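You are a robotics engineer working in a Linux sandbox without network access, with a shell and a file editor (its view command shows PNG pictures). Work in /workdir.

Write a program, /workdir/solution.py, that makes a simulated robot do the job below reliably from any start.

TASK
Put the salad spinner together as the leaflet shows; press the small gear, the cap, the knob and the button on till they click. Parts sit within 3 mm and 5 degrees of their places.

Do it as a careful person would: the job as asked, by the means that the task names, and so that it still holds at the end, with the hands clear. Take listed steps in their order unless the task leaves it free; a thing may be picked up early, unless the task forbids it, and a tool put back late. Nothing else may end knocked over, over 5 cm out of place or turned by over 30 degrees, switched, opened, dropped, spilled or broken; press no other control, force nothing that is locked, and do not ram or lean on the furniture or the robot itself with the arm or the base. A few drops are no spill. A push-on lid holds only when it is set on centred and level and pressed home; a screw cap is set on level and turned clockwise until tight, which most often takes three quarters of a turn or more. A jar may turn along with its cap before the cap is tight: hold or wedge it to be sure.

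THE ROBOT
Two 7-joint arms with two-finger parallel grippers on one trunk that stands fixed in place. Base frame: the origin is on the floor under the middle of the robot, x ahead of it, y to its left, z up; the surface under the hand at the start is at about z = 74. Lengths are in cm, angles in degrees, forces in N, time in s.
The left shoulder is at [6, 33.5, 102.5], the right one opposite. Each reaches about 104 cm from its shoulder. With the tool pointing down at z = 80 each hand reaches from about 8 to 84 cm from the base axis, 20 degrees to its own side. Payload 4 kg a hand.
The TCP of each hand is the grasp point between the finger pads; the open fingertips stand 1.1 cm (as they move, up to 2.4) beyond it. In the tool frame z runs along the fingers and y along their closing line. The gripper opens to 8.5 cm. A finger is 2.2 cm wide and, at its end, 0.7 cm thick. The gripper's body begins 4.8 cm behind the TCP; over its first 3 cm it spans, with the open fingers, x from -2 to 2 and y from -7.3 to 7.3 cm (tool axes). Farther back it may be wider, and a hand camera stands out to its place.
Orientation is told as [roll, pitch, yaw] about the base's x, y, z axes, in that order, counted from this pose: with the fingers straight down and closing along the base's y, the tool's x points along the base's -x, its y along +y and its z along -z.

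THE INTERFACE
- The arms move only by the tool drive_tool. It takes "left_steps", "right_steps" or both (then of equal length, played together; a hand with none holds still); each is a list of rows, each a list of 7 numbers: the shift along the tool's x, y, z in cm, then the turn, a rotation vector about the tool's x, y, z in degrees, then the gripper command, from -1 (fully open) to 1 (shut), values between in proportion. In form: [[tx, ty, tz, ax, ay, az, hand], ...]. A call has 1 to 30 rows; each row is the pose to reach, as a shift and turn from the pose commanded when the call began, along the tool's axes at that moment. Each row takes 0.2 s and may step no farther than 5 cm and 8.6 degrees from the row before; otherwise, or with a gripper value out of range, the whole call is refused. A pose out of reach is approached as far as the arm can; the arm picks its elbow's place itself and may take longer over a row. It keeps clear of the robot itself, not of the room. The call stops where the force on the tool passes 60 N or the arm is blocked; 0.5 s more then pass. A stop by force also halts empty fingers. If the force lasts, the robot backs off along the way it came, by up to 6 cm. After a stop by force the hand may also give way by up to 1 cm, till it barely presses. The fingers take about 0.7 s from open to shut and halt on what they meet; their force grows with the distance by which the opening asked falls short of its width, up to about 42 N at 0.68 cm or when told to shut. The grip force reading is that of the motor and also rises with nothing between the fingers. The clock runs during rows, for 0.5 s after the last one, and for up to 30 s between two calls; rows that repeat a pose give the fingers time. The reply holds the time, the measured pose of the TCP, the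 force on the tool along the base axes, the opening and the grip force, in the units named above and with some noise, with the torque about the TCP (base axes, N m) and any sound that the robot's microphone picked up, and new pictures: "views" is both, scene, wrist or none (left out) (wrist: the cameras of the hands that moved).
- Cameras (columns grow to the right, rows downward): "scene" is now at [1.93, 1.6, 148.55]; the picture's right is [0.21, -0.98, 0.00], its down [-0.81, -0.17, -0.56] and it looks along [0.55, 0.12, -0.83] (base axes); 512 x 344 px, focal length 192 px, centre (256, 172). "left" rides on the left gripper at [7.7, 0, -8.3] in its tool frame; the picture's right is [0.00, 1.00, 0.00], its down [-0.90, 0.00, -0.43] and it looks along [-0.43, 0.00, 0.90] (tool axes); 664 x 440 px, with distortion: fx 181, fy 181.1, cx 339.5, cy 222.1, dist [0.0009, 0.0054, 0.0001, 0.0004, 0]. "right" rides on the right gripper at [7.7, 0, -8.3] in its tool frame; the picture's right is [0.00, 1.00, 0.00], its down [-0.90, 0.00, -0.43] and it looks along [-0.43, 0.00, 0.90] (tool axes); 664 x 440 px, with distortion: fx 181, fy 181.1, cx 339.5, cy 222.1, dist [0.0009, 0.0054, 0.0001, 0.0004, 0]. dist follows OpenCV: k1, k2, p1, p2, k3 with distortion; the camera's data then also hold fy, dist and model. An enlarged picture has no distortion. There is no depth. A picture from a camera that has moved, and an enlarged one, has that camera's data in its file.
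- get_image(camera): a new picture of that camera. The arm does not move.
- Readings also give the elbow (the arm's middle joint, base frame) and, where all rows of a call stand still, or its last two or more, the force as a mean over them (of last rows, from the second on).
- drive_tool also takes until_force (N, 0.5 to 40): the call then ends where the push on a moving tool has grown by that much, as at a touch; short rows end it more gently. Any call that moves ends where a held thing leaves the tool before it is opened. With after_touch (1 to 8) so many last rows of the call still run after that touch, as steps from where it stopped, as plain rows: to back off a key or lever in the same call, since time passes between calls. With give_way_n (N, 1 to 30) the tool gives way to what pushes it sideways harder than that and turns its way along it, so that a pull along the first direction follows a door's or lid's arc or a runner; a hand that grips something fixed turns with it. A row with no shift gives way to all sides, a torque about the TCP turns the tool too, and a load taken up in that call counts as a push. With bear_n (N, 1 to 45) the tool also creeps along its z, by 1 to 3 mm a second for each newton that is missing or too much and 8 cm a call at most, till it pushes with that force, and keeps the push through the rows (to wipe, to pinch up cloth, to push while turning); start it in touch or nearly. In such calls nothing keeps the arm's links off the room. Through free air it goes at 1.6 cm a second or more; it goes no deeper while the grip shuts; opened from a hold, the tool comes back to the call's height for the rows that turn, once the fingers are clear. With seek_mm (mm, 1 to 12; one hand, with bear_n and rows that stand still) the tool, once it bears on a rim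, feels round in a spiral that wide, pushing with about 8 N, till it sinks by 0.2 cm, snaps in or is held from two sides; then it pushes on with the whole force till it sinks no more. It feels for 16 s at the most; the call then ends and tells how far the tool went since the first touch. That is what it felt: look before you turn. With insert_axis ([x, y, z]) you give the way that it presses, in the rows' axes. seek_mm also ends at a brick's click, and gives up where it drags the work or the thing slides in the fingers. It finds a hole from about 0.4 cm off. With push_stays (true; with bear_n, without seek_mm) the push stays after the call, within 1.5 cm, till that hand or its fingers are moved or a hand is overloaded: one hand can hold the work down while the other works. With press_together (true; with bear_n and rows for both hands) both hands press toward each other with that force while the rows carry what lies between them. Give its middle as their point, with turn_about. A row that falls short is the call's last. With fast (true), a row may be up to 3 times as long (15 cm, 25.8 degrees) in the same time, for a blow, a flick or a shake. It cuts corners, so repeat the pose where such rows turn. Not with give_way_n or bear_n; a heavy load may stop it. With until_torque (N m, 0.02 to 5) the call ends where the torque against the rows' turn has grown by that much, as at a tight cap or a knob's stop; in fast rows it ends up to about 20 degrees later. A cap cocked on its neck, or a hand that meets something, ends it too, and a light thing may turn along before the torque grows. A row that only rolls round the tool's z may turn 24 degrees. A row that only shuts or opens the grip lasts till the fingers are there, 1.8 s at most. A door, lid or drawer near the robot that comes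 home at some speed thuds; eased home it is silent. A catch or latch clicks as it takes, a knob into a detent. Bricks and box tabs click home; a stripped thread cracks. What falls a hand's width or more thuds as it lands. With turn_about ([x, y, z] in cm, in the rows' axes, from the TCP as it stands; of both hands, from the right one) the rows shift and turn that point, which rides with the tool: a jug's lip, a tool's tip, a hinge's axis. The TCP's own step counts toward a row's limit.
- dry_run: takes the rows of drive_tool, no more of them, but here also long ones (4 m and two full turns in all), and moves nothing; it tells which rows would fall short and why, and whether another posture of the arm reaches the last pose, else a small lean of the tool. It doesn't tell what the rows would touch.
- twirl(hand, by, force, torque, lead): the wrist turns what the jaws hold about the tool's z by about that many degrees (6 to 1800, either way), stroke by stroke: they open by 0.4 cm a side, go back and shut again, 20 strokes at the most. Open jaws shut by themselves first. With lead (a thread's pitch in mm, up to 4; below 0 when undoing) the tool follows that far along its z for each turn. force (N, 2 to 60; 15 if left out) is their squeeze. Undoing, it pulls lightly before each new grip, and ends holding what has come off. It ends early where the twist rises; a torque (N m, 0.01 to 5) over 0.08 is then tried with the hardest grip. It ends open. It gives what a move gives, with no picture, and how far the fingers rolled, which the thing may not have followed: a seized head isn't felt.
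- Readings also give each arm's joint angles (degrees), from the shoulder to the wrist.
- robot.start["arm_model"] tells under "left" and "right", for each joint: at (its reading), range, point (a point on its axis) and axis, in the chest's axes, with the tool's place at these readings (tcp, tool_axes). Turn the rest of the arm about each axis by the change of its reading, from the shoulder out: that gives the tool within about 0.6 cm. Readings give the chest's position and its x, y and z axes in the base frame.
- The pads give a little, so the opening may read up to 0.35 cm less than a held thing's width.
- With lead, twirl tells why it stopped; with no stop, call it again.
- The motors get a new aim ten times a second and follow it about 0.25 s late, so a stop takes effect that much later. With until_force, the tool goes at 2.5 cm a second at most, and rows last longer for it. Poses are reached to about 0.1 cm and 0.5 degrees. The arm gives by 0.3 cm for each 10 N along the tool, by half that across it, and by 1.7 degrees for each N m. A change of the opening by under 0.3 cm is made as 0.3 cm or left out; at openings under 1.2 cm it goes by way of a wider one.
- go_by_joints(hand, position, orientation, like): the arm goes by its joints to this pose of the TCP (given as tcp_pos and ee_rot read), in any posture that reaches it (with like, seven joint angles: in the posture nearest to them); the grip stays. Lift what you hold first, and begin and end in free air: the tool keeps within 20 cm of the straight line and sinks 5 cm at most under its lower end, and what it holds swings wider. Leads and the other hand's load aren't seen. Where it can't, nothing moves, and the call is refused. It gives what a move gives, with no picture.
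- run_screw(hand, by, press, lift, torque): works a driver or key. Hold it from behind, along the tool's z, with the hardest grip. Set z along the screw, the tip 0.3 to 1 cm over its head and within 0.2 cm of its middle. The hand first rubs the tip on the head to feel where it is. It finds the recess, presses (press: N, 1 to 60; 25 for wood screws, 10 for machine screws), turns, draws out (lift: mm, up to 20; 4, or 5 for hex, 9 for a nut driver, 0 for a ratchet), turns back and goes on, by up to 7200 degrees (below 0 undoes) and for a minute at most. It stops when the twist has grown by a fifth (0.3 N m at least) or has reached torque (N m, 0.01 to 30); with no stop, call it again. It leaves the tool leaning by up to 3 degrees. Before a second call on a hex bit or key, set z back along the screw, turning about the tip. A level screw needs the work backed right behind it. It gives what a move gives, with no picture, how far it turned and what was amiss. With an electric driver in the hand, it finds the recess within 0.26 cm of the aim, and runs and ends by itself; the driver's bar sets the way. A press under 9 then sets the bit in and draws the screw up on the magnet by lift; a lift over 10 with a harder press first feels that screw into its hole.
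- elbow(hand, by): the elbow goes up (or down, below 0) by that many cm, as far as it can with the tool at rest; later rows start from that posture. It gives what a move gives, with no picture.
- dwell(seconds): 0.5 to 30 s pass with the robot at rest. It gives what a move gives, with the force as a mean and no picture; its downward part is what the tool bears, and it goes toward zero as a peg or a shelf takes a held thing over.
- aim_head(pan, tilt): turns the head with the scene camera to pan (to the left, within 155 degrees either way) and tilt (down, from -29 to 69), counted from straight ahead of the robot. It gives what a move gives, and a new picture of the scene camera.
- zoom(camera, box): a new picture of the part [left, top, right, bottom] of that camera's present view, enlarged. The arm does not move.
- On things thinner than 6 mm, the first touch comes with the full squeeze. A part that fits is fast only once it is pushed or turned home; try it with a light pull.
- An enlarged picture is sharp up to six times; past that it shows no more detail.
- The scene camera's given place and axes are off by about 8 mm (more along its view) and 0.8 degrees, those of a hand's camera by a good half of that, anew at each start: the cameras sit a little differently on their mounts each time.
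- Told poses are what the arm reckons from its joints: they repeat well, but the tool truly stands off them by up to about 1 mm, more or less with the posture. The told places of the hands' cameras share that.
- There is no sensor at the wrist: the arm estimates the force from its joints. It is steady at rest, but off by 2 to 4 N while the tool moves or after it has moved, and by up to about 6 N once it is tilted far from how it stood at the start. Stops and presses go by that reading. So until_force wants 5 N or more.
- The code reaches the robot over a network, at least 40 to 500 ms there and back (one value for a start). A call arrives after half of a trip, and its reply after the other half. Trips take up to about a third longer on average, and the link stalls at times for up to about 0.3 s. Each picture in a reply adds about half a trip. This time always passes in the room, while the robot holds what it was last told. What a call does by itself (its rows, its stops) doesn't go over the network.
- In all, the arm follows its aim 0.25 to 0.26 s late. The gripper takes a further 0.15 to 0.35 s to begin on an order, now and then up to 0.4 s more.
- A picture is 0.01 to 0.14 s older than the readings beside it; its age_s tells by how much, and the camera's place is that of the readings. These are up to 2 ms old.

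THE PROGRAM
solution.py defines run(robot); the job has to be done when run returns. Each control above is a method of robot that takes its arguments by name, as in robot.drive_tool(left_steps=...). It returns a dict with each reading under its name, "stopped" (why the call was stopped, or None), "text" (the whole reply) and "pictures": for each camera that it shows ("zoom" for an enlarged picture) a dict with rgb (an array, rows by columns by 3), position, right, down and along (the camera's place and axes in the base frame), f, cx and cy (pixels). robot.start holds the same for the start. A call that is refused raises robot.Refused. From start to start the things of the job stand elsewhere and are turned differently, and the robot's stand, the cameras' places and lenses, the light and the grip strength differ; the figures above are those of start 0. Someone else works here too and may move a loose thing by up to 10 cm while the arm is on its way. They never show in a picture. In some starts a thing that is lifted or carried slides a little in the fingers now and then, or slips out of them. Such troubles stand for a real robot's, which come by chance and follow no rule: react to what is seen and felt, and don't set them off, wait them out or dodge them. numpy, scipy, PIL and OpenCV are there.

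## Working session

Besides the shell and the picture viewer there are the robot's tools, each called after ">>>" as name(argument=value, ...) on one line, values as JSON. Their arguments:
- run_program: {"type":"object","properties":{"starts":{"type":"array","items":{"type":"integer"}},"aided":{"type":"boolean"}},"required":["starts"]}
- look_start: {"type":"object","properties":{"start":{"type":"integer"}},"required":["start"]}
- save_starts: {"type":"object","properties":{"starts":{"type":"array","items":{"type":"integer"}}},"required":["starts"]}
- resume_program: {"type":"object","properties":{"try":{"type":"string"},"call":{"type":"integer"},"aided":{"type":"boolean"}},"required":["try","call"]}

Start 0 reads:
t: 0.0
left_tcp_pos: [50.97, 18.77, 102.8]
left_ee_rot: [0.0, -0.1, -0.1]
left_force: [0.0, 0.0, 0.0]
left_wrist_torque: [0.0, 0.0, 0.0]
left_gripper_width: 8.5
left_grip_force: 0.1
left_joint angles: [-2.9, 26.7, -32.4, 79.5, 14.3, 77.8, 150.3]
left_elbow: [24.6, 34.61, 140.22]
right_tcp_pos: [47.04, -27.16, 102.96]
right_ee_rot: [-0.1, 0.0, 0.1]
right_force: [0.0, 0.0, 0.0]
right_wrist_torque: [0.0, 0.0, 0.0]
right_gripper_width: 8.5
right_grip_force: 0.1
right_joint angles: [-38.1, 36.0, -79.0, 89.6, 35.5, 83.9, 137.4]
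right_elbow: [24.4, -48.8, 136.91]
chest position: [-0.0, 0.02, 102.48]
chest axes: [[1.0, 0.0004, 0.0], [-0.0004, 1.0, 0.0], [0.0, 0.0, 1.0]]
head pan, tilt: [12.0, 55.9]
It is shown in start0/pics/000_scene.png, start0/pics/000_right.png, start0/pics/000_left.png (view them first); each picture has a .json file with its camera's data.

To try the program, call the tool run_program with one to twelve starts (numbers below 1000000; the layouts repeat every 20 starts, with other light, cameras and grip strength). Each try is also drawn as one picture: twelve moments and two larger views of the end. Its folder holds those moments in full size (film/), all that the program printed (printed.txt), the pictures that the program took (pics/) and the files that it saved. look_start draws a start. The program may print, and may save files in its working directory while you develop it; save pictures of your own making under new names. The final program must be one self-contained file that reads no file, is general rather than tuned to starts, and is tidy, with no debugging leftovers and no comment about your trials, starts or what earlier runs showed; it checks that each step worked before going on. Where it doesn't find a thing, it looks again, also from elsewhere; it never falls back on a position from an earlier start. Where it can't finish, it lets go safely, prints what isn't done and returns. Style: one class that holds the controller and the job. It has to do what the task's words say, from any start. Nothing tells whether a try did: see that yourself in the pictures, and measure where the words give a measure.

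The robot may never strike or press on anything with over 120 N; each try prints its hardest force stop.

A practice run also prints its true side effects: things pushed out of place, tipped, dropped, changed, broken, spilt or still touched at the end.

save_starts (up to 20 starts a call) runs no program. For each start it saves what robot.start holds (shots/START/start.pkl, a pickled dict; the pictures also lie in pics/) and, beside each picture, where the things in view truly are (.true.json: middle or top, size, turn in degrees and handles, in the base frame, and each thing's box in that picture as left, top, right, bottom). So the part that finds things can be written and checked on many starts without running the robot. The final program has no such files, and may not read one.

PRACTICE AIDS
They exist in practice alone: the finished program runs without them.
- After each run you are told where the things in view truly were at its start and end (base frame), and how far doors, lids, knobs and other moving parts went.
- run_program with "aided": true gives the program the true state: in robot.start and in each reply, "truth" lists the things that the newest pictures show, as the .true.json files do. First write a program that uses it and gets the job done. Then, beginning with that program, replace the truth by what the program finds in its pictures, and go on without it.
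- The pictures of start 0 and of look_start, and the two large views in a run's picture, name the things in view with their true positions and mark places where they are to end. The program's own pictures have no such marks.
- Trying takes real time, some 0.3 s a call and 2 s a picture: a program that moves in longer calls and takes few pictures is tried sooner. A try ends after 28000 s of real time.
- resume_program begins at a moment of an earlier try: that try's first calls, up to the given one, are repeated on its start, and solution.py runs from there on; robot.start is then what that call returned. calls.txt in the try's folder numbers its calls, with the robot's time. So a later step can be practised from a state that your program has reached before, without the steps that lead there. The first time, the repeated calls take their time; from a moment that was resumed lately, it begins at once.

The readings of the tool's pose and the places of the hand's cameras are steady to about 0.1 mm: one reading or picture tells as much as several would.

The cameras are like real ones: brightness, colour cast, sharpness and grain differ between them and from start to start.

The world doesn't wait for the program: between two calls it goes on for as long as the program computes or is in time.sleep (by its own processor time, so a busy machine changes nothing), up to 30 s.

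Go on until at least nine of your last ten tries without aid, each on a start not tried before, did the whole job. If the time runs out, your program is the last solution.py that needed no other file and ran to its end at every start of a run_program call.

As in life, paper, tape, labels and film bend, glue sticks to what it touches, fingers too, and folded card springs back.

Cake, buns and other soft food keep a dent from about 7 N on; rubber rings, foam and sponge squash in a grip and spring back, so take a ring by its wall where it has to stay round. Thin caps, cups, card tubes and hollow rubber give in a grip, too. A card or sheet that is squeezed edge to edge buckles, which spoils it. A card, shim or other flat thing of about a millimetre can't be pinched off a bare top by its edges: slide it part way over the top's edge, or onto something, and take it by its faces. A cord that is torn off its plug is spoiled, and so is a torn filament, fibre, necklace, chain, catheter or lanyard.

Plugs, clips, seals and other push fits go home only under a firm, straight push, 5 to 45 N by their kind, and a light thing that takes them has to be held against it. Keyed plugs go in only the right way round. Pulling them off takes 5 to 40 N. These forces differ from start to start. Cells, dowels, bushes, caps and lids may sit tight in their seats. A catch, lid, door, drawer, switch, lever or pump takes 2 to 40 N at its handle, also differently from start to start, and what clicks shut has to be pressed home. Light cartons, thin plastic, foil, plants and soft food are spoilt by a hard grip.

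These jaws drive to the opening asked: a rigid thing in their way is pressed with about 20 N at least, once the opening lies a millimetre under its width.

```bash
cd /workdir; ls -laR . | head -50; cat start0/pics/*.json; nproc; free -g; python3 -c "import cv2, scipy, numpy; print(cv2.__version__, scipy.__version__, numpy.__version__)"
```

```text
.:
total 16
drwxr-xr-x  4 agent agent 4096 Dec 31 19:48 .
drwxr-xr-x 22 root  root  4096 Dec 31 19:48 ..
drwxr-xr-x  2 agent agent 4096 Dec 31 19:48 pics
drwxr-xr-x  3 agent agent 4096 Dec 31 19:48 start0

./pics:
total 8
drwxr-xr-x 2 agent agent 4096 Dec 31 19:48 .
drwxr-xr-x 4 agent agent 4096 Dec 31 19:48 ..

./start0:
total 12
drwxr-xr-x 3 agent agent 4096 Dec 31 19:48 .
drwxr-xr-x 4 agent agent 4096 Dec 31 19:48 ..
drwxr-xr-x 2 agent agent 4096 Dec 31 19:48 pics

./start0/pics:
total 1060
drwxr-xr-x 2 agent agent   4096 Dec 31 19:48 .
drwxr-xr-x 3 agent agent   4096 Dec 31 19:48 ..
-rw-r--r-- 1 agent agent    270 Jan  1  1970 000_left.json
-rw-r--r-- 1 agent agent 361989 Jan  1  1970 000_left.png
-rw-r--r-- 1 agent agent    270 Jan  1  1970 000_right.json
-rw-r--r-- 1 agent agent 449563 Jan  1  1970 000_right.png
-rw-r--r-- 1 agent agent    193 Jan  1  1970 000_scene.json
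-rw-r--r-- 1 agent agent 249782 Jan  1  1970 000_scene.png
{"position": [43.31, 18.84, 111.12], "right": [0.0009, 1.0, 0.0013], "down": [0.9019, -0.0015, 0.4318], "along": [0.4318, 0.0008, -0.9019], "f": 181.0, "cx": 339.5, "cy": 222.1, "fy": 181.1, "dist": [0.0009, 0.0054, 0.0001, 0.0004, 0], "model": "radial", "age_s": 0.029}{"position": [39.27, -27.28, 111.29], "right": [-0.0016, 1.0, -0.0004], "down": [0.9024, 0.0016, 0.431], "along": [0.431, 0.0003, -0.9024], "f": 181.0, "cx": 339.5, "cy": 222.1, "fy": 181.1, "dist": [0.0009, 0.0054, 0.0001, 0.0004, 0], "model": "radial", "age_s": 0.023}{"position": [1.93, 1.6, 148.55], "right": [0.2079, -0.9782, 0.0], "down": [-0.8102, -0.1722, -0.5603], "along": [0.5481, 0.1165, -0.8283], "f": 192.5, "cx": 256.0, "cy": 172.0, "age_s": 0.024}2
               total        used        free      shared  buff/cache   available
Mem:               3           0           3           0           0           3
Swap:              0           0           0
4.12.0 1.16.1 2.3.5
```

View /workdir/start0/pics/000_scene.png

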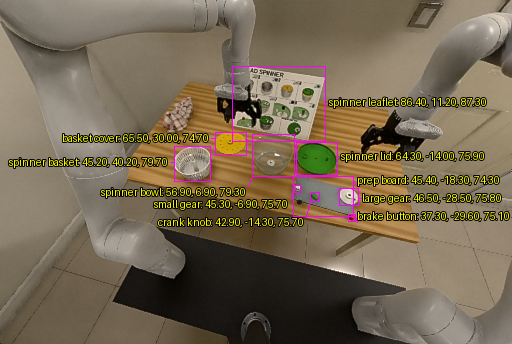

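View /workdir/start0/pics/000_right.png

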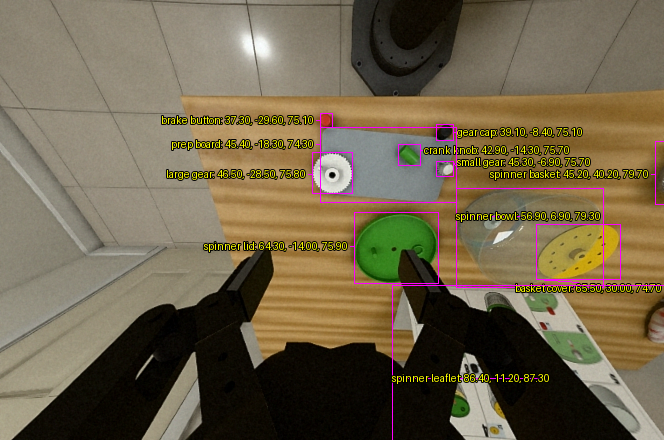

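View /workdir/start0/pics/000_left.png

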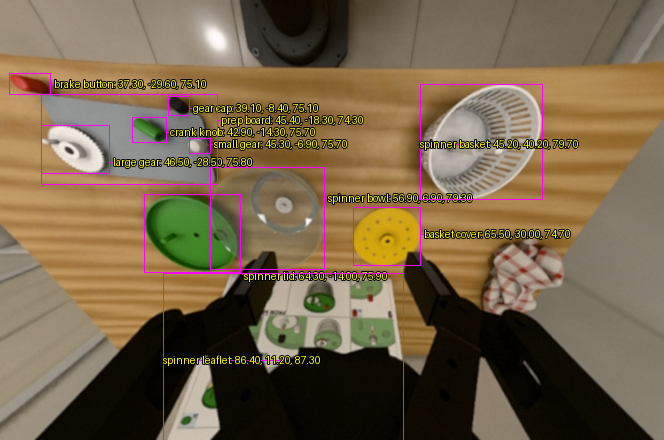

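>>> save_starts(starts=[0,1,2,3,4,5,6,7,8,9,10,11,12,13,14,15,16,17,18,19])

```text
shots/0: start.pkl, pics/000_scene.true.json, pics/000_right.true.json, pics/000_left.true.json
shots/1: start.pkl, pics/000_scene.true.json, pics/000_right.true.json, pics/000_left.true.json
shots/2: start.pkl, pics/000_scene.true.json, pics/000_right.true.json, pics/000_left.true.json
shots/3: start.pkl, pics/000_scene.true.json, pics/000_right.true.json, pics/000_left.true.json
shots/4: start.pkl, pics/000_scene.true.json, pics/000_right.true.json, pics/000_left.true.json
shots/5: start.pkl, pics/000_scene.true.json, pics/000_right.true.json, pics/000_left.true.json
shots/6: start.pkl, pics/000_scene.true.json, pics/000_right.true.json, pics/000_left.true.json
shots/7: start.pkl, pics/000_scene.true.json, pics/000_right.true.json, pics/000_left.true.json
shots/8: start.pkl, pics/000_scene.true.json, pics/000_right.true.json, pics/000_left.true.json
shots/9: start.pkl, pics/000_scene.true.json, pics/000_right.true.json, pics/000_left.true.json
shots/10: start.pkl, pics/000_scene.true.json, pics/000_right.true.json, pics/000_left.true.json
shots/11: start.pkl, pics/000_scene.true.json, pics/000_right.true.json, pics/000_left.true.json
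shots/12: start.pkl, pics/000_scene.true.json, pics/000_right.true.json, pics/000_left.true.json
shots/13: start.pkl, pics/000_scene.true.json, pics/000_right.true.json, pics/000_left.true.json
shots/14: start.pkl, pics/000_scene.true.json, pics/000_right.true.json, pics/000_left.true.json
shots/15: start.pkl, pics/000_scene.true.json, pics/000_right.true.json, pics/000_left.true.json
shots/16: start.pkl, pics/000_scene.true.json, pics/000_right.true.json, pics/000_left.true.json
shots/17: start.pkl, pics/000_scene.true.json, pics/000_right.true.json, pics/000_left.true.json
shots/18: start.pkl, pics/000_scene.true.json, pics/000_right.true.json, pics/000_left.true.json
shots/19: start.pkl, pics/000_scene.true.json, pics/000_right.true.json, pics/000_left.true.json
```

```bash
cd /workdir; cat > solution.py <<'E'
import numpy as np, json
from PIL import Image
def run(robot):
    s=robot.start
    print(s.keys())
    print(s['text'])
    print(json.dumps(s.get('truth'),indent=0,default=str))
    print(s['arm_model'])
    r=robot.zoom(camera='scene',box=[225,55,335,145])
    print(r['text'])
    print({k:(v if k!='rgb' else v.shape) for k,v in r['pictures']['zoom'].items()})
    r=robot.zoom(camera='scene',box=[280,130,370,230])
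    r=robot.zoom(camera='scene',box=[165,110,300,200])
    r=robot.zoom(camera='right',box=[300,100,470,210])
    r=robot.zoom(camera='right',box=[340,200,460,290])
    r=robot.zoom(camera='left',box=[200,160,430,280])
    r=robot.zoom(camera='left',box=[410,80,560,210])
E
```

```text
(no output)
```

>>> run_program(starts=[0], aided=true)

```text
start 0: the program ran to its end; ended at 4 s after 7 calls; force stops 0; side effects: none; picture: runs/002_start0/film.png
truly, at the start (base frame, cm): spinner bowl middle [56.9, 6.9, 79.3], turned -91.0 degrees; spinner basket middle [45.2, 40.2, 79.7], turned 58.0 degrees; basket cover middle [65.5, 30.0, 74.7], turned 0.0 degrees; spinner lid middle [64.3, -14.0, 75.9], turned -90.0 degrees; large gear middle [46.5, -28.5, 75.8], turned -119.0 degrees; small gear middle [45.3, -6.9, 75.7], turned 121.0 degrees; gear cap middle [39.1, -8.4, 75.1], turned -161.0 degrees; crank knob middle [42.9, -14.3, 75.7], turned -33.0 degrees; brake button middle [37.3, -29.6, 75.1], turned 107.0 degrees; prep board middle [45.4, -18.3, 74.3], turned -95.0 degrees; spinner leaflet middle [86.4, 11.2, 87.3], turned -92.0 degrees
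truly, at the end (base frame, cm): spinner bowl middle [56.9, 6.9, 79.3], turned -91.0 degrees; spinner basket middle [45.2, 40.2, 79.7], turned 58.0 degrees; basket cover middle [65.5, 30.0, 74.7], turned 0.0 degrees; spinner lid middle [64.3, -14.0, 75.9], turned -90.0 degrees; large gear middle [46.5, -28.5, 75.8], turned -119.0 degrees; small gear middle [45.3, -6.9, 75.7], turned 121.0 degrees; gear cap middle [39.1, -8.4, 75.1], turned -161.0 degrees; crank knob middle [42.9, -14.3, 75.7], turned -33.0 degrees; brake button middle [37.3, -29.6, 75.1], turned 107.0 degrees; prep board middle [45.4, -18.3, 74.3], turned -95.0 degrees; spinner leaflet middle [86.4, 11.2, 87.3], turned -92.0 degrees
op_z": [
74.7,
76.8
]
},
{
"name": "gear cap",
"centre": [
39.1,
-8.4,
75.1
],
"size": [
2.2,
2.2,
1.5
],
"yaw": -161.0,
"tilt": 26,
"foot_top_z": [
73.8,
76.4
]
},
{
"name": "crank knob",
"centre": [
42.9,
-14.3,
75.7
],
"size": [
2.1,
2.1,
3.4
],
"yaw": -33.0,
"tilt": 90,
"foot_top_z": [
74.7,
76.8
]
},
{
"name": "brake button",
"centre": [
37.3,
-29.6,
75.1
],
"size": [
2.0,
2.0,
2.2
],
"yaw": 107.0,
"tilt": 0,
"foot_top_z": [
74.0,
76.2
]
},
{
"name": "prep board",
"centre": [
45.4,
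-18.3,
74.3
],
"size": [
25.0,
12.5,
0.7
],
"yaw": -95.0,
"tilt": 0,
"foot_top_z": [
74.0,
74.7
]
},
{
"name": "spinner leaflet",
"centre": [
86.4,
11.2,
87.3
],
"size": [
42.0,
19.3,
26.5
],
"yaw": -92.0,
"tilt": 0,
"foot_top_z": [
74.0,
100.5
]
}
]
{'left': {'at': [-2.86, 26.73, -32.39, 79.49, 14.3, 77.8, 150.33], 'range': [[-175.0, 175.0], [-126.0, 126.0], [-175.0, 175.0], [2.0, 145.0], [-175.0, 175.0], [-117.0, 117.0], [-175.0, 175.0]], 'point': [[6.0, 33.0, -12.84], [5.97, 33.54, 0.0], [15.39, 34.65, 18.79], [24.57, 34.57, 37.73], [41.98, 23.91, 33.5], [50.96, 18.75, 31.27], [50.97, 18.74, 14.52]], 'axis': [[0.0, 0.0, -1.0], [-0.05, 0.9988, 0.0], [0.4492, 0.0225, 0.8931], [0.4357, 0.8672, -0.241], [0.8488, -0.4849, -0.2105], [0.4962, 0.8682, 0.0006], [0.0011, 0.0001, -1.0]], 'slides': [False, False, False, False, False, False, False], 'tcp': [50.99, 18.74, 0.32], 'tool_axes': [[-1.0, 0.0013, -0.0011], [0.0013, 1.0, 0.0001], [0.0011, 0.0001, -1.0]]}, 'right': {'at': [-38.11, 35.99, -79.02, 89.61, 35.54, 83.94, 137.36], 'range': [[-175.0, 175.0], [-126.0, 126.0], [-175.0, 175.0], [2.0, 145.0], [-175.0, 175.0], [-117.0, 117.0], [-175.0, 175.0]], 'point': [[6.0, -33.0, -12.84], [5.67, -33.42, 0.0], [15.0, -41.56, 17.02], [24.41, -48.78, 34.41], [39.3, -34.31, 32.56], [47.03, -27.15, 31.43], [47.02, -27.16, 14.69]], 'axis': [[0.0, 0.0, 1.0], [0.6172, 0.7868, 0.0], [-0.4624, 0.3627, -0.8091], [-0.5074, 0.6402, 0.5769], [-0.7303, -0.6748, 0.1065], [-0.6787, 0.7344, -0.0013], [-0.0002, 0.0016, 1.0]], 'slides': [False, False, False, False, False, False, False], 'tcp': [47.02, -27.18, 0.48], 'tool_axes': [[-1.0, -0.0017, -0.0002], [-0.0017, 1.0, -0.0016], [0.0002, -0.0016, -1.0]]}}
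3.82 times; it has an f, cx and cy of its own
{'position': array([  1.93,   1.59, 148.55]), 'right': array([ 0.2074, -0.9782,  0.    ]), 'down': array([-0.8103, -0.1718, -0.5603]), 'along': array([ 0.5481,  0.1162, -0.8283]), 'f': 735.6, 'cx': 164.3, 'cy': 447.2, 'age_s': 0.024, 'rgb': (344, 512, 3)}
```

```bash
cd /workdir; ls -R runs | head -60; head -c 2500 runs/002_start0/printed.txt; cat runs/002_start0/calls.txt; python3 -c "
import json
for t in json.load(open('shots/0/pics/000_scene.true.json')): print(t)"
```

```text
runs:
002_start0

runs/002_start0:
calls.txt
film
film.png
pics
printed.txt
solution.py

runs/002_start0/film:
00_0s.png
01_0s.png
02_0s.png
03_0s.png
04_0s.png
05_0s.png
06_4s.png
07_4s.png
08_4s.png
09_4s.png
10_4s.png
11_4s.png

runs/002_start0/pics:
000_left.json
000_left.png
000_right.json
000_right.png
000_scene.json
000_scene.png
001_zoom.json
001_zoom.png
002_zoom.json
002_zoom.png
003_zoom.json
003_zoom.png
004_zoom.json
004_zoom.png
005_zoom.json
005_zoom.png
006_zoom.json
006_zoom.png
007_zoom.json
007_zoom.png
dict_keys(['stopped', 'text', 't', 'left_tcp_pos', 'left_ee_rot', 'left_force', 'left_wrist_torque', 'left_gripper_width', 'left_grip_force', 'left_joint angles', 'left_elbow', 'right_tcp_pos', 'right_ee_rot', 'right_force', 'right_wrist_torque', 'right_gripper_width', 'right_grip_force', 'right_joint angles', 'right_elbow', 'chest position', 'chest axes', 'head pan, tilt', 'truth', 'pictures', 'arm_model'])
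t: 0.0
left_tcp_pos: [50.97, 18.77, 102.8]
left_ee_rot: [0.0, -0.1, -0.1]
left_force: [0.0, 0.0, 0.0]
left_wrist_torque: [0.0, 0.0, 0.0]
left_gripper_width: 8.5
left_grip_force: 0.1
left_joint angles: [-2.9, 26.7, -32.4, 79.5, 14.3, 77.8, 150.3]
left_elbow: [24.6, 34.61, 140.22]
right_tcp_pos: [47.04, -27.16, 102.96]
right_ee_rot: [-0.1, 0.0, 0.1]
right_force: [0.0, 0.0, 0.0]
right_wrist_torque: [0.0, 0.0, 0.0]
right_gripper_width: 8.5
right_grip_force: 0.1
right_joint angles: [-38.1, 36.0, -79.0, 89.6, 35.5, 83.9, 137.4]
right_elbow: [24.4, -48.8, 136.91]
chest position: [-0.0, 0.02, 102.48]
chest axes: [[1.0, 0.0004, 0.0], [-0.0004, 1.0, 0.0], [0.0, 0.0, 1.0]]
head pan, tilt: [12.0, 55.9]
[
{
"name": "spinner bowl",
"centre": [
56.9,
6.9,
79.3
],
"size": [
18.4,
18.4,
10.6
],
"yaw": -91.0,
"tilt": 0,
"foot_top_z": [
74.0,
84.6
]
},
{
"name": "spinner basket",
"centre": [
45.2,
40.2,
79.7
],
"size": [
15.6,
15.6,
11.4
],
"yaw": 58.0,
"tilt": 0,
"foot_top_z": [
74.0,
85.4
]
},
{
"name": "basket cover",
"centre": [
65.5,
30.0,
74.7
],
"size": [
15.8,
15.8,
1.4
],
"yaw": 0.0,
"tilt": 0,
"foot_top_z": [
74.0,
75.4
]
},
{
"name": "spinner lid",
"centre": [
64.3,
-14.0,
75.9
],
"size": [
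19.2,
19.2,
3.9
],
"yaw": -90.0,
"tilt": 0,
"foot_top_z": [
74.0,
77.9
]
},
{
"name": "large gear",
"centre": [
46.5,
-28.5,
75.8
],
"size": [
7.5,
7.5,
2.3
],
"yaw": -119.0,
"tilt": 0,
"foot_top_z": [
74.7,
77.0
]
},
{
"name": "small gear",
"centre": [
45.3,
-6.9,
75.7
],
"size": [
2.3,
2.3,
2.1
],
"yaw": 121.0,
"tilt": 0,
"foot_top_z": [
74.7,
76.8
]
},
{
"name": "gear cap",
"centre": [
39.1,
-8.4,
75.1
],
"size": [
2.2,
2.2,
1.5
],
"yaw": -161.0,
"tilt": 26,
"foot_top_z": [
73.8,
76.4
]
},
{
"name": "crank knob",
"centre": [
42.9,
-14.3,
75.7
],
"size": [
2.1,
2.1,
3.4
],
"yaw": -33.0,
"tilt": 90,
"foot_top_z": [
74.7,
76.8
]
},
{
"name": "brake button",
"centre": [
37.3,
-29.6,
75.1
],
"size": [
2.0,
2.0,
2.2
],
"yaw": 107.0,
"tilt": 0,
"foot_top_z": [
74.0,
76.2
]
},
{
"name": "prep board",
"centre": [
45.4,
-18.3,
74.3
],
"size": [
25.0,
12.5,
0.7
],
"yaw": -95.0,
"ti1 0.2 s zoom
2 0.8 s zoom
3 1.4 s zoom
4 2.0 s zoom
5 2.6 s zoom
6 3.3 s zoom
7 3.9 s zoom
time_s
things
```

View /workdir/runs/002_start0/pics/001_zoom.png

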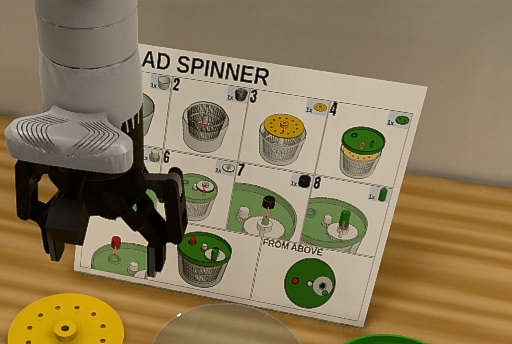

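View /workdir/runs/002_start0/pics/004_zoom.png

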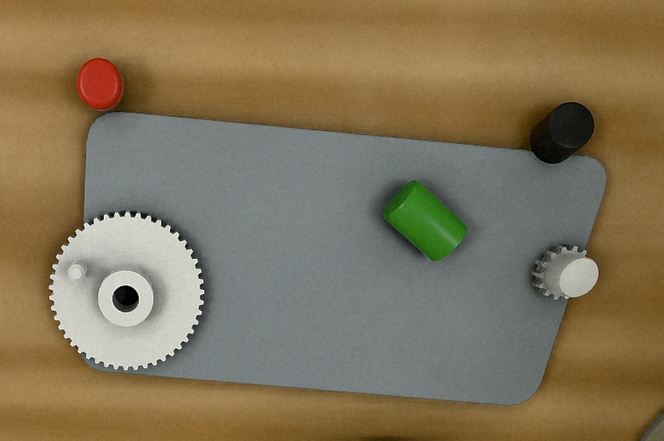

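View /workdir/runs/002_start0/film.png

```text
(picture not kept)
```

```bash
cd /workdir; cat shots/0/pics/000_scene.true.json | head -c 1500; ls shots/0/pics
```

```text
{"time_s": 0.0, "things": [{"name": "spinner bowl", "centre": [56.9, 6.9, 79.3], "size": [18.4, 18.4, 10.6], "yaw": -91.0, "tilt": 0, "foot_top_z": [74.0, 84.6], "box": [252, 134, 294, 176]}, {"name": "spinner basket", "centre": [45.2, 40.2, 79.7], "size": [15.6, 15.6, 11.4], "yaw": 58.0, "tilt": 0, "foot_top_z": [74.0, 85.4], "box": [174, 146, 210, 181]}, {"name": "basket cover", "centre": [65.5, 30.0, 74.7], "size": [15.8, 15.8, 1.4], "yaw": 0.0, "tilt": 0, "foot_top_z": [74.0, 75.4], "box": [215, 132, 246, 155]}, {"name": "spinner lid", "centre": [64.3, -14.0, 75.9], "size": [19.2, 19.2, 3.9], "yaw": -90.0, "tilt": 0, "foot_top_z": [74.0, 77.9], "box": [296, 142, 337, 175]}, {"name": "large gear", "centre": [46.5, -28.5, 75.8], "size": [7.5, 7.5, 2.3], "yaw": -119.0, "tilt": 0, "foot_top_z": [74.7, 77.0], "box": [339, 188, 358, 205]}, {"name": "small gear", "centre": [45.3, -6.9, 75.7], "size": [2.3, 2.3, 2.1], "yaw": 121.0, "tilt": 0, "foot_top_z": [74.7, 76.8], "box": [294, 185, 300, 192]}, {"name": "gear cap", "centre": [39.1, -8.4, 75.1], "size": [2.2, 2.2, 1.5], "yaw": -161.0, "tilt": 26, "foot_top_z": [73.8, 76.4]}, {"name": "crank knob", "centre": [42.9, -14.3, 75.7], "size": [2.1, 2.1, 3.4], "yaw": -33.0, "tilt": 90, "foot_top_z": [74.7, 76.8], "box": [310, 192, 319, 201]}, {"name": "brake button", "centre": [37.3, -29.6, 75.1], "size": [2.0, 2.0, 2.2], "yaw": 107.0, "tilt": 0, "foot_top_z": [74.0, 76.2], "box": [348, 214, 355, 221]}, {"name": "prep board", "centre000_left.json
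000_left.png
000_left.true.json
000_right.json
000_right.png
000_right.true.json
000_scene.json
000_scene.png
000_scene.true.json
```

```bash
cd /workdir; cat > lay.py <<'E'
import json
for s in range(20):
    T={}
    for c in ['scene','left','right']:
        for t in json.load(open(f'shots/{s}/pics/000_{c}.true.json'))['things']:
            T[t['name']]=t
    print('--',s)
    for n,t in T.items():
        ex={k:v for k,v in t.items() if k not in('name','centre','size','yaw','tilt','foot_top_z','box')}
        print('  %-16s'%n,t['centre'],t['size'],t.get('yaw'),t.get('tilt'),t.get('foot_top_z'),ex or '')
E
python3 lay.py
```

```text
-- 0
  spinner bowl     [56.9, 6.9, 79.3] [18.4, 18.4, 10.6] -91.0 0 [74.0, 84.6] 
  spinner basket   [45.2, 40.2, 79.7] [15.6, 15.6, 11.4] 58.0 0 [74.0, 85.4] 
  basket cover     [65.5, 30.0, 74.7] [15.8, 15.8, 1.4] 0.0 0 [74.0, 75.4] 
  spinner lid      [64.3, -14.0, 75.9] [19.2, 19.2, 3.9] -90.0 0 [74.0, 77.9] 
  large gear       [46.5, -28.5, 75.8] [7.5, 7.5, 2.3] -119.0 0 [74.7, 77.0] 
  small gear       [45.3, -6.9, 75.7] [2.3, 2.3, 2.1] 121.0 0 [74.7, 76.8] 
  gear cap         [39.1, -8.4, 75.1] [2.2, 2.2, 1.5] -161.0 26 [73.8, 76.4] 
  crank knob       [42.9, -14.3, 75.7] [2.1, 2.1, 3.4] -33.0 90 [74.7, 76.8] 
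  brake button     [37.3, -29.6, 75.1] [2.0, 2.0, 2.2] 107.0 0 [74.0, 76.2] 
  prep board       [45.4, -18.3, 74.3] [25.0, 12.5, 0.7] -95.0 0 [74.0, 74.7] 
  spinner leaflet  [86.4, 11.2, 87.3] [42.0, 19.3, 26.5] -92.0 0 [74.0, 100.5] 
-- 1
  spinner bowl     [56.0, 18.5, 79.3] [18.4, 18.4, 10.6] -3.0 0 [74.0, 84.6] 
  spinner basket   [45.7, 41.3, 79.7] [15.6, 15.6, 11.4] 79.0 0 [74.0, 85.4] 
  basket cover     [65.0, 38.5, 74.7] [15.8, 15.8, 1.4] -90.0 0 [74.0, 75.4] 
  spinner lid      [64.0, -9.0, 75.9] [19.2, 19.2, 3.9] -90.0 0 [74.0, 77.9] 
  large gear       [46.4, -23.1, 75.8] [7.5, 7.5, 2.3] -34.0 0 [74.7, 77.0] 
  small gear       [50.0, 1.7, 75.4] [2.3, 2.3, 2.1] -106.0 22 [73.9, 76.9] 
  gear cap         [46.1, -9.1, 75.4] [2.2, 2.2, 1.5] 156.0 0 [74.7, 76.2] 
  crank knob       [50.0, -4.7, 75.7] [2.1, 2.1, 3.4] -177.0 90 [74.5, 77.0] 
  brake button     [40.9, -11.7, 75.8] [2.0, 2.0, 2.2] 163.0 0 [74.7, 76.9] 
  prep board       [43.8, -11.5, 74.3] [25.0, 12.5, 0.7] -92.0 0 [74.0, 74.7] 
  spinner leaflet  [86.0, 12.0, 87.3] [42.0, 19.3, 26.5] -87.0 0 [74.0, 100.5] 
-- 2
  spinner bowl     [55.3, 12.9, 79.3] [18.4, 18.4, 10.6] -98.0 0 [74.0, 84.6] 
  spinner basket   [40.2, 35.7, 79.7] [15.6, 15.6, 11.4] -74.0 0 [74.0, 85.4] 
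  basket cover     [60.5, 39.6, 74.7] [15.8, 15.8, 1.4] -180.0 0 [74.0, 75.4] 
  spinner lid      [65.7, -17.4, 75.9] [19.2, 19.2, 3.9] -94.0 0 [74.0, 77.9] 
  large gear       [39.8, -23.4, 75.8] [7.5, 7.5, 2.3] 147.0 0 [74.7, 77.0] 
  small gear       [40.2, -8.0, 75.7] [2.3, 2.3, 2.1] 50.0 0 [74.7, 76.8] 
  gear cap         [33.5, -15.2, 75.2] [2.2, 2.2, 1.5] -155.0 30 [73.8, 76.5] 
  crank knob       [50.9, -2.2, 75.0] [2.1, 2.1, 3.4] -146.0 90 [73.8, 76.2] 
  brake button     [42.5, -13.8, 75.8] [2.0, 2.0, 2.2] -98.0 0 [74.7, 76.9] 
  prep board       [40.6, -17.9, 74.3] [25.0, 12.5, 0.7] -86.0 0 [74.0, 74.7] 
  spinner leaflet  [81.5, 18.6, 87.3] [42.0, 19.3, 26.5] -91.0 0 [74.0, 100.5] 
-- 3
  spinner bowl     [57.7, -5.4, 79.3] [18.4, 18.4, 10.6] -86.0 0 [74.0, 84.6] 
  spinner basket   [44.1, 20.3, 79.7] [15.6, 15.6, 11.4] 36.0 0 [74.0, 85.4] 
  basket cover     [65.7, 17.6, 74.7] [15.8, 15.8, 1.4] -91.0 0 [74.0, 75.4] 
  spinner lid      [62.7, -29.9, 75.9] [19.2, 19.2, 3.9] -92.0 0 [74.0, 77.9] 
  large gear       [43.9, -37.8, 75.8] [7.5, 7.5, 2.3] -84.0 0 [74.7, 77.0] 
  small gear       [37.4, -30.1, 75.7] [2.3, 2.3, 2.1] 107.0 0 [74.7, 76.8] 
  gear cap         [37.1, -40.9, 75.1] [2.2, 2.2, 1.5] -140.0 25 [73.8, 76.5] 
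  crank knob       [48.6, -26.6, 75.7] [2.1, 2.1, 3.4] -2.0 90 [74.7, 76.8] 
  brake button     [42.8, -28.1, 75.8] [2.0, 2.0, 2.2] -107.0 0 [74.7, 76.9] 
  prep board       [43.1, -30.8, 74.3] [25.0, 12.5, 0.7] -84.0 0 [74.0, 74.7] 
  spinner leaflet  [85.9, -5.6, 87.3] [42.0, 19.3, 26.5] -91.0 0 [74.0, 100.5] 
-- 4
  spinner bowl     [63.8, -0.5, 79.3] [18.4, 18.4, 10.6] -78.0 0 [74.0, 84.6] 
  spinner basket   [46.1, 31.1, 79.7] [15.6, 15.6, 11.4] 15.0 0 [74.0, 85.4] 
  basket cover     [66.6, 22.0, 74.7] [15.8, 15.8, 1.4] -89.0 0 [74.0, 75.4] 
  spinner lid      [73.6, -34.2, 75.9] [19.2, 19.2, 3.9] -85.0 0 [74.0, 77.9] 
  large gear       [47.0, -37.9, 75.8] [7.5, 7.5, 2.3] 94.0 0 [74.7, 77.0] 
  small gear       [51.8, -20.4, 75.4] [2.3, 2.3, 2.1] -112.0 22 [73.9, 76.9] 
  gear cap         [34.9, -39.1, 74.7] [2.2, 2.2, 1.5] 73.0 180 [74.0, 75.5] 
  crank knob       [34.4, -24.6, 75.0] [2.1, 2.1, 3.4] 146.0 90 [73.8, 76.3] 
  brake button     [39.0, -32.0, 75.8] [2.0, 2.0, 2.2] 35.0 0 [74.7, 76.9] 
  prep board       [44.5, -26.5, 74.3] [25.0, 12.5, 0.7] -90.0 0 [74.0, 74.7] 
-- 5
  spinner bowl     [54.0, -3.9, 79.3] [18.4, 18.4, 10.6] -104.0 0 [74.0, 84.6] 
  spinner basket   [38.7, 19.2, 79.7] [15.6, 15.6, 11.4] -89.0 0 [74.0, 85.4] 
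  basket cover     [59.8, 19.8, 74.7] [15.8, 15.8, 1.4] -89.0 0 [74.0, 75.4] 
  spinner lid      [68.5, -38.6, 75.9] [19.2, 19.2, 3.9] -107.0 0 [74.0, 77.9] 
  large gear       [41.6, -43.5, 75.8] [7.5, 7.5, 2.3] -147.0 0 [74.7, 77.0] 
  small gear       [46.9, -18.5, 75.4] [2.3, 2.3, 2.1] -108.0 24 [73.9, 77.0] 
  gear cap         [40.1, -18.4, 75.2] [2.2, 2.2, 1.5] -146.0 30 [73.8, 76.6] 
  crank knob       [32.9, -21.7, 75.0] [2.1, 2.1, 3.4] 180.0 90 [73.8, 76.3] 
  brake button     [46.4, -29.6, 75.8] [2.0, 2.0, 2.2] -165.0 0 [74.7, 76.9] 
  prep board       [40.9, -31.6, 74.3] [25.0, 12.5, 0.7] -88.0 0 [74.0, 74.7] 
  spinner leaflet  [82.0, -0.4, 87.3] [42.0, 19.3, 26.5] -87.0 0 [74.0, 100.5] 
-- 6
  spinner bowl     [63.6, 15.7, 79.3] [18.4, 18.4, 10.6] 176.0 0 [74.0, 84.6] 
  spinner basket   [45.3, 37.3, 79.7] [15.6, 15.6, 11.4] 9.0 0 [74.0, 85.4] 
  basket cover     [69.9, 43.5, 74.7] [15.8, 15.8, 1.4] -87.0 0 [74.0, 75.4] 
  spinner lid      [64.7, -6.6, 75.9] [19.2, 19.2, 3.9] -90.0 0 [74.0, 77.9] 
  large gear       [46.9, -17.3, 75.8] [7.5, 7.5, 2.3] 142.0 0 [74.7, 77.0] 
  small gear       [37.2, -9.1, 75.4] [2.3, 2.3, 2.1] 15.0 23 [73.9, 76.9] 
  gear cap         [51.5, 0.3, 75.1] [2.2, 2.2, 1.5] 61.0 23 [73.8, 76.4] 
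  crank knob       [36.7, -15.2, 75.0] [2.1, 2.1, 3.4] -7.0 90 [73.8, 76.3] 
  brake button     [40.7, -3.2, 75.8] [2.0, 2.0, 2.2] -81.0 0 [74.7, 76.9] 
  prep board       [44.5, -11.5, 74.3] [25.0, 12.5, 0.7] -90.0 0 [74.0, 74.7] 
-- 7
  spinner bowl     [50.8, 10.3, 79.3] [18.4, 18.4, 10.6] 175.0 0 [74.0, 84.6] 
  spinner basket   [28.4, 25.4, 79.7] [15.6, 15.6, 11.4] -109.0 0 [74.0, 85.4] 
  basket cover     [51.8, 38.2, 74.7] [15.8, 15.8, 1.4] -85.0 0 [74.0, 75.4] 
  spinner lid      [50.2, -13.6, 75.9] [19.2, 19.2, 3.9] -94.0 0 [74.0, 77.9] 
  large gear       [33.6, -24.0, 75.8] [7.5, 7.5, 2.3] -14.0 0 [74.7, 77.0] 
  small gear       [22.2, -7.9, 75.4] [2.3, 2.3, 2.1] -34.0 22 [73.8, 77.0] 
  gear cap         [23.7, -24.7, 75.4] [2.2, 2.2, 1.5] 104.0 0 [74.7, 76.2] 
  crank knob       [35.6, 1.3, 75.0] [2.1, 2.1, 3.4] -110.0 90 [73.6, 76.5] 
  brake button     [26.1, -1.7, 75.0] [2.0, 2.0, 2.2] 179.0 90 [73.8, 76.1] 
  prep board       [29.5, -16.5, 74.3] [25.0, 12.5, 0.7] -90.0 0 [74.0, 74.7] 
  spinner leaflet  [72.9, 3.7, 87.3] [42.0, 19.3, 26.5] -91.0 0 [74.0, 100.5] 
-- 8
  spinner bowl     [60.0, 1.2, 79.3] [18.4, 18.4, 10.6] -102.0 0 [74.0, 84.6] 
  spinner basket   [36.5, 18.4, 79.7] [15.6, 15.6, 11.4] 111.0 0 [74.0, 85.4] 
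  basket cover     [56.6, 24.3, 74.7] [15.8, 15.8, 1.4] -93.0 0 [74.0, 75.4] 
  spinner lid      [60.6, -22.9, 75.9] [19.2, 19.2, 3.9] -88.0 0 [74.0, 77.9] 
  large gear       [42.4, -34.1, 75.8] [7.5, 7.5, 2.3] 150.0 0 [74.7, 77.0] 
  small gear       [37.2, -11.3, 75.1] [2.3, 2.3, 2.1] 136.0 99 [73.5, 76.6] 
  gear cap         [40.7, -18.1, 75.4] [2.2, 2.2, 1.5] 29.0 0 [74.7, 76.2] 
  crank knob       [33.6, -15.0, 75.7] [2.1, 2.1, 3.4] -21.0 90 [74.7, 76.8] 
  brake button     [38.4, -23.0, 75.8] [2.0, 2.0, 2.2] -63.0 0 [74.7, 76.9] 
  prep board       [39.6, -26.5, 74.3] [25.0, 12.5, 0.7] -90.0 0 [74.0, 74.7] 
-- 9
  spinner bowl     [49.5, 12.7, 79.3] [18.4, 18.4, 10.6] -88.0 0 [74.0, 84.6] 
  spinner basket   [34.8, 38.0, 79.7] [15.6, 15.6, 11.4] 86.0 0 [74.0, 85.4] 
  basket cover     [52.9, 35.0, 74.7] [15.8, 15.8, 1.4] -179.0 0 [74.0, 75.4] 
  spinner lid      [55.2, -15.1, 75.9] [19.2, 19.2, 3.9] -85.0 0 [74.0, 77.9] 
  large gear       [34.4, -22.5, 75.8] [7.5, 7.5, 2.3] -170.0 0 [74.7, 77.0] 
  small gear       [39.7, -3.0, 75.0] [2.3, 2.3, 2.1] -89.0 0 [74.0, 76.1] 
  gear cap         [35.7, -15.3, 75.4] [2.2, 2.2, 1.5] 171.0 0 [74.7, 76.2] 
  crank knob       [41.2, -12.0, 75.4] [2.1, 2.1, 3.4] 63.0 105 [73.9, 76.9] 
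  brake button     [30.8, -5.9, 75.8] [2.0, 2.0, 2.2] -176.0 0 [74.7, 76.9] 
  prep board       [34.2, -18.1, 74.3] [25.0, 12.5, 0.7] -87.0 0 [74.0, 74.7] 
  spinner leaflet  [77.6, 18.1, 87.3] [42.0, 19.3, 26.5] -92.0 0 [74.0, 100.5] 
-- 10
  spinner bowl     [58.7, 12.2, 79.3] [18.4, 18.4, 10.6] -93.0 0 [74.0, 84.6] 
  spinner basket   [48.3, 34.6, 79.7] [15.6, 15.6, 11.4] 84.0 0 [74.0, 85.4] 
  basket cover     [67.3, 36.6, 74.7] [15.8, 15.8, 1.4] -84.0 0 [74.0, 75.4] 
  spinner lid      [64.5, -10.8, 75.9] [19.2, 19.2, 3.9] -84.0 0 [74.0, 77.9] 
  large gear       [47.0, -27.4, 75.8] [7.5, 7.5, 2.3] -64.0 0 [74.7, 77.0] 
  small gear       [36.0, -20.6, 75.1] [2.3, 2.3, 2.1] 53.0 99 [73.5, 76.6] 
  gear cap         [40.8, -4.8, 75.4] [2.2, 2.2, 1.5] 116.0 0 [74.7, 76.2] 
  crank knob       [38.0, -15.4, 75.5] [2.1, 2.1, 3.4] 172.0 111 [73.9, 77.1] 
  brake button     [46.3, -2.4, 75.0] [2.0, 2.0, 2.2] -8.0 90 [73.8, 76.1] 
  prep board       [44.9, -17.0, 74.3] [25.0, 12.5, 0.7] -97.0 0 [74.0, 74.7] 
-- 11
  spinner bowl     [53.6, -1.5, 79.3] [18.4, 18.4, 10.6] -175.0 0 [74.0, 84.6] 
  spinner basket   [33.2, 8.7, 79.7] [15.6, 15.6, 11.4] -170.0 0 [74.0, 85.4] 
  basket cover     [55.0, 20.1, 74.7] [15.8, 15.8, 1.4] -93.0 0 [74.0, 75.4] 
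  spinner lid      [56.8, -37.7, 75.9] [19.2, 19.2, 3.9] -179.0 0 [74.0, 77.9] 
  large gear       [40.1, -42.0, 75.8] [7.5, 7.5, 2.3] 67.0 0 [74.7, 77.0] 
  small gear       [40.8, -20.3, 75.7] [2.3, 2.3, 2.1] 36.0 0 [74.7, 76.8] 
  gear cap         [29.7, -25.0, 75.4] [2.2, 2.2, 1.5] -120.0 0 [74.7, 76.2] 
  crank knob       [27.9, -34.1, 75.4] [2.1, 2.1, 3.4] 133.0 76 [73.6, 77.2] 
  brake button     [26.8, -30.6, 75.0] [2.0, 2.0, 2.2] -87.0 90 [73.8, 76.1] 
  prep board       [35.5, -31.2, 74.3] [25.0, 12.5, 0.7] -88.0 0 [74.0, 74.7] 
  spinner leaflet  [76.9, 2.6, 87.3] [42.0, 19.3, 26.5] -91.0 0 [74.0, 100.5] 
-- 12
  spinner bowl     [46.9, 12.3, 79.3] [18.4, 18.4, 10.6] -75.0 0 [74.0, 84.6] 
  spinner basket   [35.5, 36.3, 79.7] [15.6, 15.6, 11.4] 103.0 0 [74.0, 85.4] 
  basket cover     [57.0, 36.7, 74.7] [15.8, 15.8, 1.4] -84.0 0 [74.0, 75.4] 
  spinner lid      [54.8, -24.2, 75.9] [19.2, 19.2, 3.9] -97.0 0 [74.0, 77.9] 
  large gear       [37.4, -27.5, 75.8] [7.5, 7.5, 2.3] 3.0 0 [74.7, 77.0] 
  small gear       [28.4, -7.8, 75.4] [2.3, 2.3, 2.1] 19.0 24 [73.9, 76.9] 
  gear cap         [29.2, -11.8, 75.4] [2.2, 2.2, 1.5] -55.0 0 [74.7, 76.2] 
  crank knob       [44.9, -20.4, 75.0] [2.1, 2.1, 3.4] 166.0 90 [73.6, 76.5] 
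  brake button     [36.6, -15.9, 75.8] [2.0, 2.0, 2.2] -179.0 0 [74.7, 76.9] 
  prep board       [34.4, -21.0, 74.3] [25.0, 12.5, 0.7] -90.0 0 [74.0, 74.7] 
  spinner leaflet  [77.5, 5.0, 87.3] [42.0, 19.3, 26.5] -90.0 0 [74.0, 100.5] 
-- 13
  spinner bowl     [51.6, 22.5, 79.3] [18.4, 18.4, 10.6] 3.0 0 [74.0, 84.6] 
  spinner basket   [32.5, 46.1, 79.7] [15.6, 15.6, 11.4] 52.0 0 [74.0, 85.4] 
  basket cover     [53.6, 45.8, 74.7] [15.8, 15.8, 1.4] -176.0 0 [74.0, 75.4] 
  spinner lid      [60.0, -17.9, 75.9] [19.2, 19.2, 3.9] -64.0 0 [74.0, 77.9] 
  large gear       [35.7, -24.5, 75.8] [7.5, 7.5, 2.3] -111.0 10 [73.8, 77.8] 
  small gear       [37.5, -2.8, 75.7] [2.3, 2.3, 2.1] -94.0 0 [74.7, 76.8] 
  gear cap         [28.6, -2.6, 75.4] [2.2, 2.2, 1.5] 46.0 0 [74.7, 76.2] 
  crank knob       [37.0, -9.3, 76.4] [2.1, 2.1, 3.4] -94.0 0 [74.7, 78.1] 
  brake button     [28.8, -6.7, 75.8] [2.0, 2.0, 2.2] -76.0 0 [74.7, 76.9] 
  prep board       [33.9, -11.6, 74.3] [25.0, 12.5, 0.7] -94.0 0 [74.0, 74.7] 
  spinner leaflet  [75.5, 20.1, 87.3] [42.0, 19.3, 26.5] -88.0 0 [74.0, 100.5] 
-- 14
  spinner bowl     [48.1, 5.6, 79.3] [18.4, 18.4, 10.6] -105.0 0 [74.0, 84.6] 
  spinner basket   [37.3, 33.8, 79.7] [15.6, 15.6, 11.4] 122.0 0 [74.0, 85.4] 
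  basket cover     [62.0, 35.0, 74.7] [15.8, 15.8, 1.4] 110.0 0 [74.0, 75.4] 
  spinner lid      [55.2, -19.0, 75.9] [19.2, 19.2, 3.9] -92.0 0 [74.0, 77.9] 
  large gear       [33.1, -29.6, 75.8] [7.5, 7.5, 2.3] -46.0 0 [74.7, 77.0] 
  small gear       [40.7, -15.1, 75.7] [2.3, 2.3, 2.1] 146.0 0 [74.7, 76.8] 
  gear cap         [31.1, -7.9, 75.1] [2.2, 2.2, 1.5] -1.0 22 [74.0, 76.2] 
  crank knob       [37.5, -9.9, 75.7] [2.1, 2.1, 3.4] -167.0 90 [74.7, 76.8] 
  brake button     [26.0, -15.0, 75.0] [2.0, 2.0, 2.2] 82.0 90 [73.6, 76.3] 
  prep board       [34.5, -21.5, 74.3] [25.0, 12.5, 0.7] -90.0 0 [74.0, 74.7] 
  spinner leaflet  [77.8, 1.8, 87.3] [42.0, 19.3, 26.5] -89.0 0 [74.0, 100.5] 
-- 15
  spinner bowl     [55.9, 7.5, 79.3] [18.4, 18.4, 10.6] 16.0 0 [74.0, 84.6] 
  spinner basket   [46.4, 30.4, 79.7] [15.6, 15.6, 11.4] 91.0 0 [74.0, 85.4] 
  basket cover     [65.6, 35.8, 74.7] [15.8, 15.8, 1.4] -174.0 0 [74.0, 75.4] 
  spinner lid      [64.2, -20.2, 75.9] [19.2, 19.2, 3.9] -90.0 0 [74.0, 77.9] 
  large gear       [48.1, -26.7, 75.8] [7.5, 7.5, 2.3] -62.0 0 [74.7, 77.0] 
  small gear       [49.0, -11.8, 75.7] [2.3, 2.3, 2.1] 156.0 0 [74.7, 76.8] 
  gear cap         [38.6, -24.5, 75.4] [2.2, 2.2, 1.5] 159.0 0 [74.7, 76.2] 
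  crank knob       [48.7, -17.7, 75.7] [2.1, 2.1, 3.4] 30.0 90 [74.7, 76.8] 
  brake button     [43.0, -17.8, 75.8] [2.0, 2.0, 2.2] 50.0 0 [74.7, 76.9] 
  prep board       [44.5, -21.5, 74.3] [25.0, 12.5, 0.7] -90.0 0 [74.0, 74.7] 
  spinner leaflet  [85.2, 3.5, 87.3] [42.0, 19.3, 26.5] -89.0 0 [74.0, 100.5] 
-- 16
  spinner bowl     [46.4, 15.7, 79.3] [18.4, 18.4, 10.6] -61.0 0 [74.0, 84.6] 
  spinner basket   [28.8, 44.8, 79.7] [15.6, 15.6, 11.4] 136.0 0 [74.0, 85.4] 
  basket cover     [50.6, 38.7, 74.7] [15.8, 15.8, 1.4] -84.0 0 [74.0, 75.4] 
  spinner lid      [49.3, -10.2, 75.9] [19.2, 19.2, 3.9] -93.0 0 [74.0, 77.9] 
  large gear       [32.9, -23.3, 75.8] [7.5, 7.5, 2.3] -72.0 0 [74.7, 77.0] 
  small gear       [34.8, -3.3, 75.7] [2.3, 2.3, 2.1] 100.0 0 [74.7, 76.8] 
  gear cap         [27.2, 1.9, 75.1] [2.2, 2.2, 1.5] -177.0 25 [74.0, 76.3] 
  crank knob       [38.1, -7.0, 75.0] [2.1, 2.1, 3.4] 23.0 90 [73.6, 76.5] 
  brake button     [20.9, -6.5, 75.0] [2.0, 2.0, 2.2] -92.0 90 [73.8, 76.1] 
  prep board       [29.5, -11.5, 74.3] [25.0, 12.5, 0.7] -90.0 0 [74.0, 74.7] 
  spinner leaflet  [72.5, 15.0, 87.3] [42.0, 19.3, 26.5] -90.0 0 [74.0, 100.5] Traceback (most recent call last):
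  File "/workdir/lay.py", line 10, in <module>
    print('  %-16s'%n,t['centre'],t['size'],t.get('yaw'),t.get('tilt'),t.get('foot_top_z'),ex or '')
                                  ~^^^^^^^^
KeyError: 'size'
```

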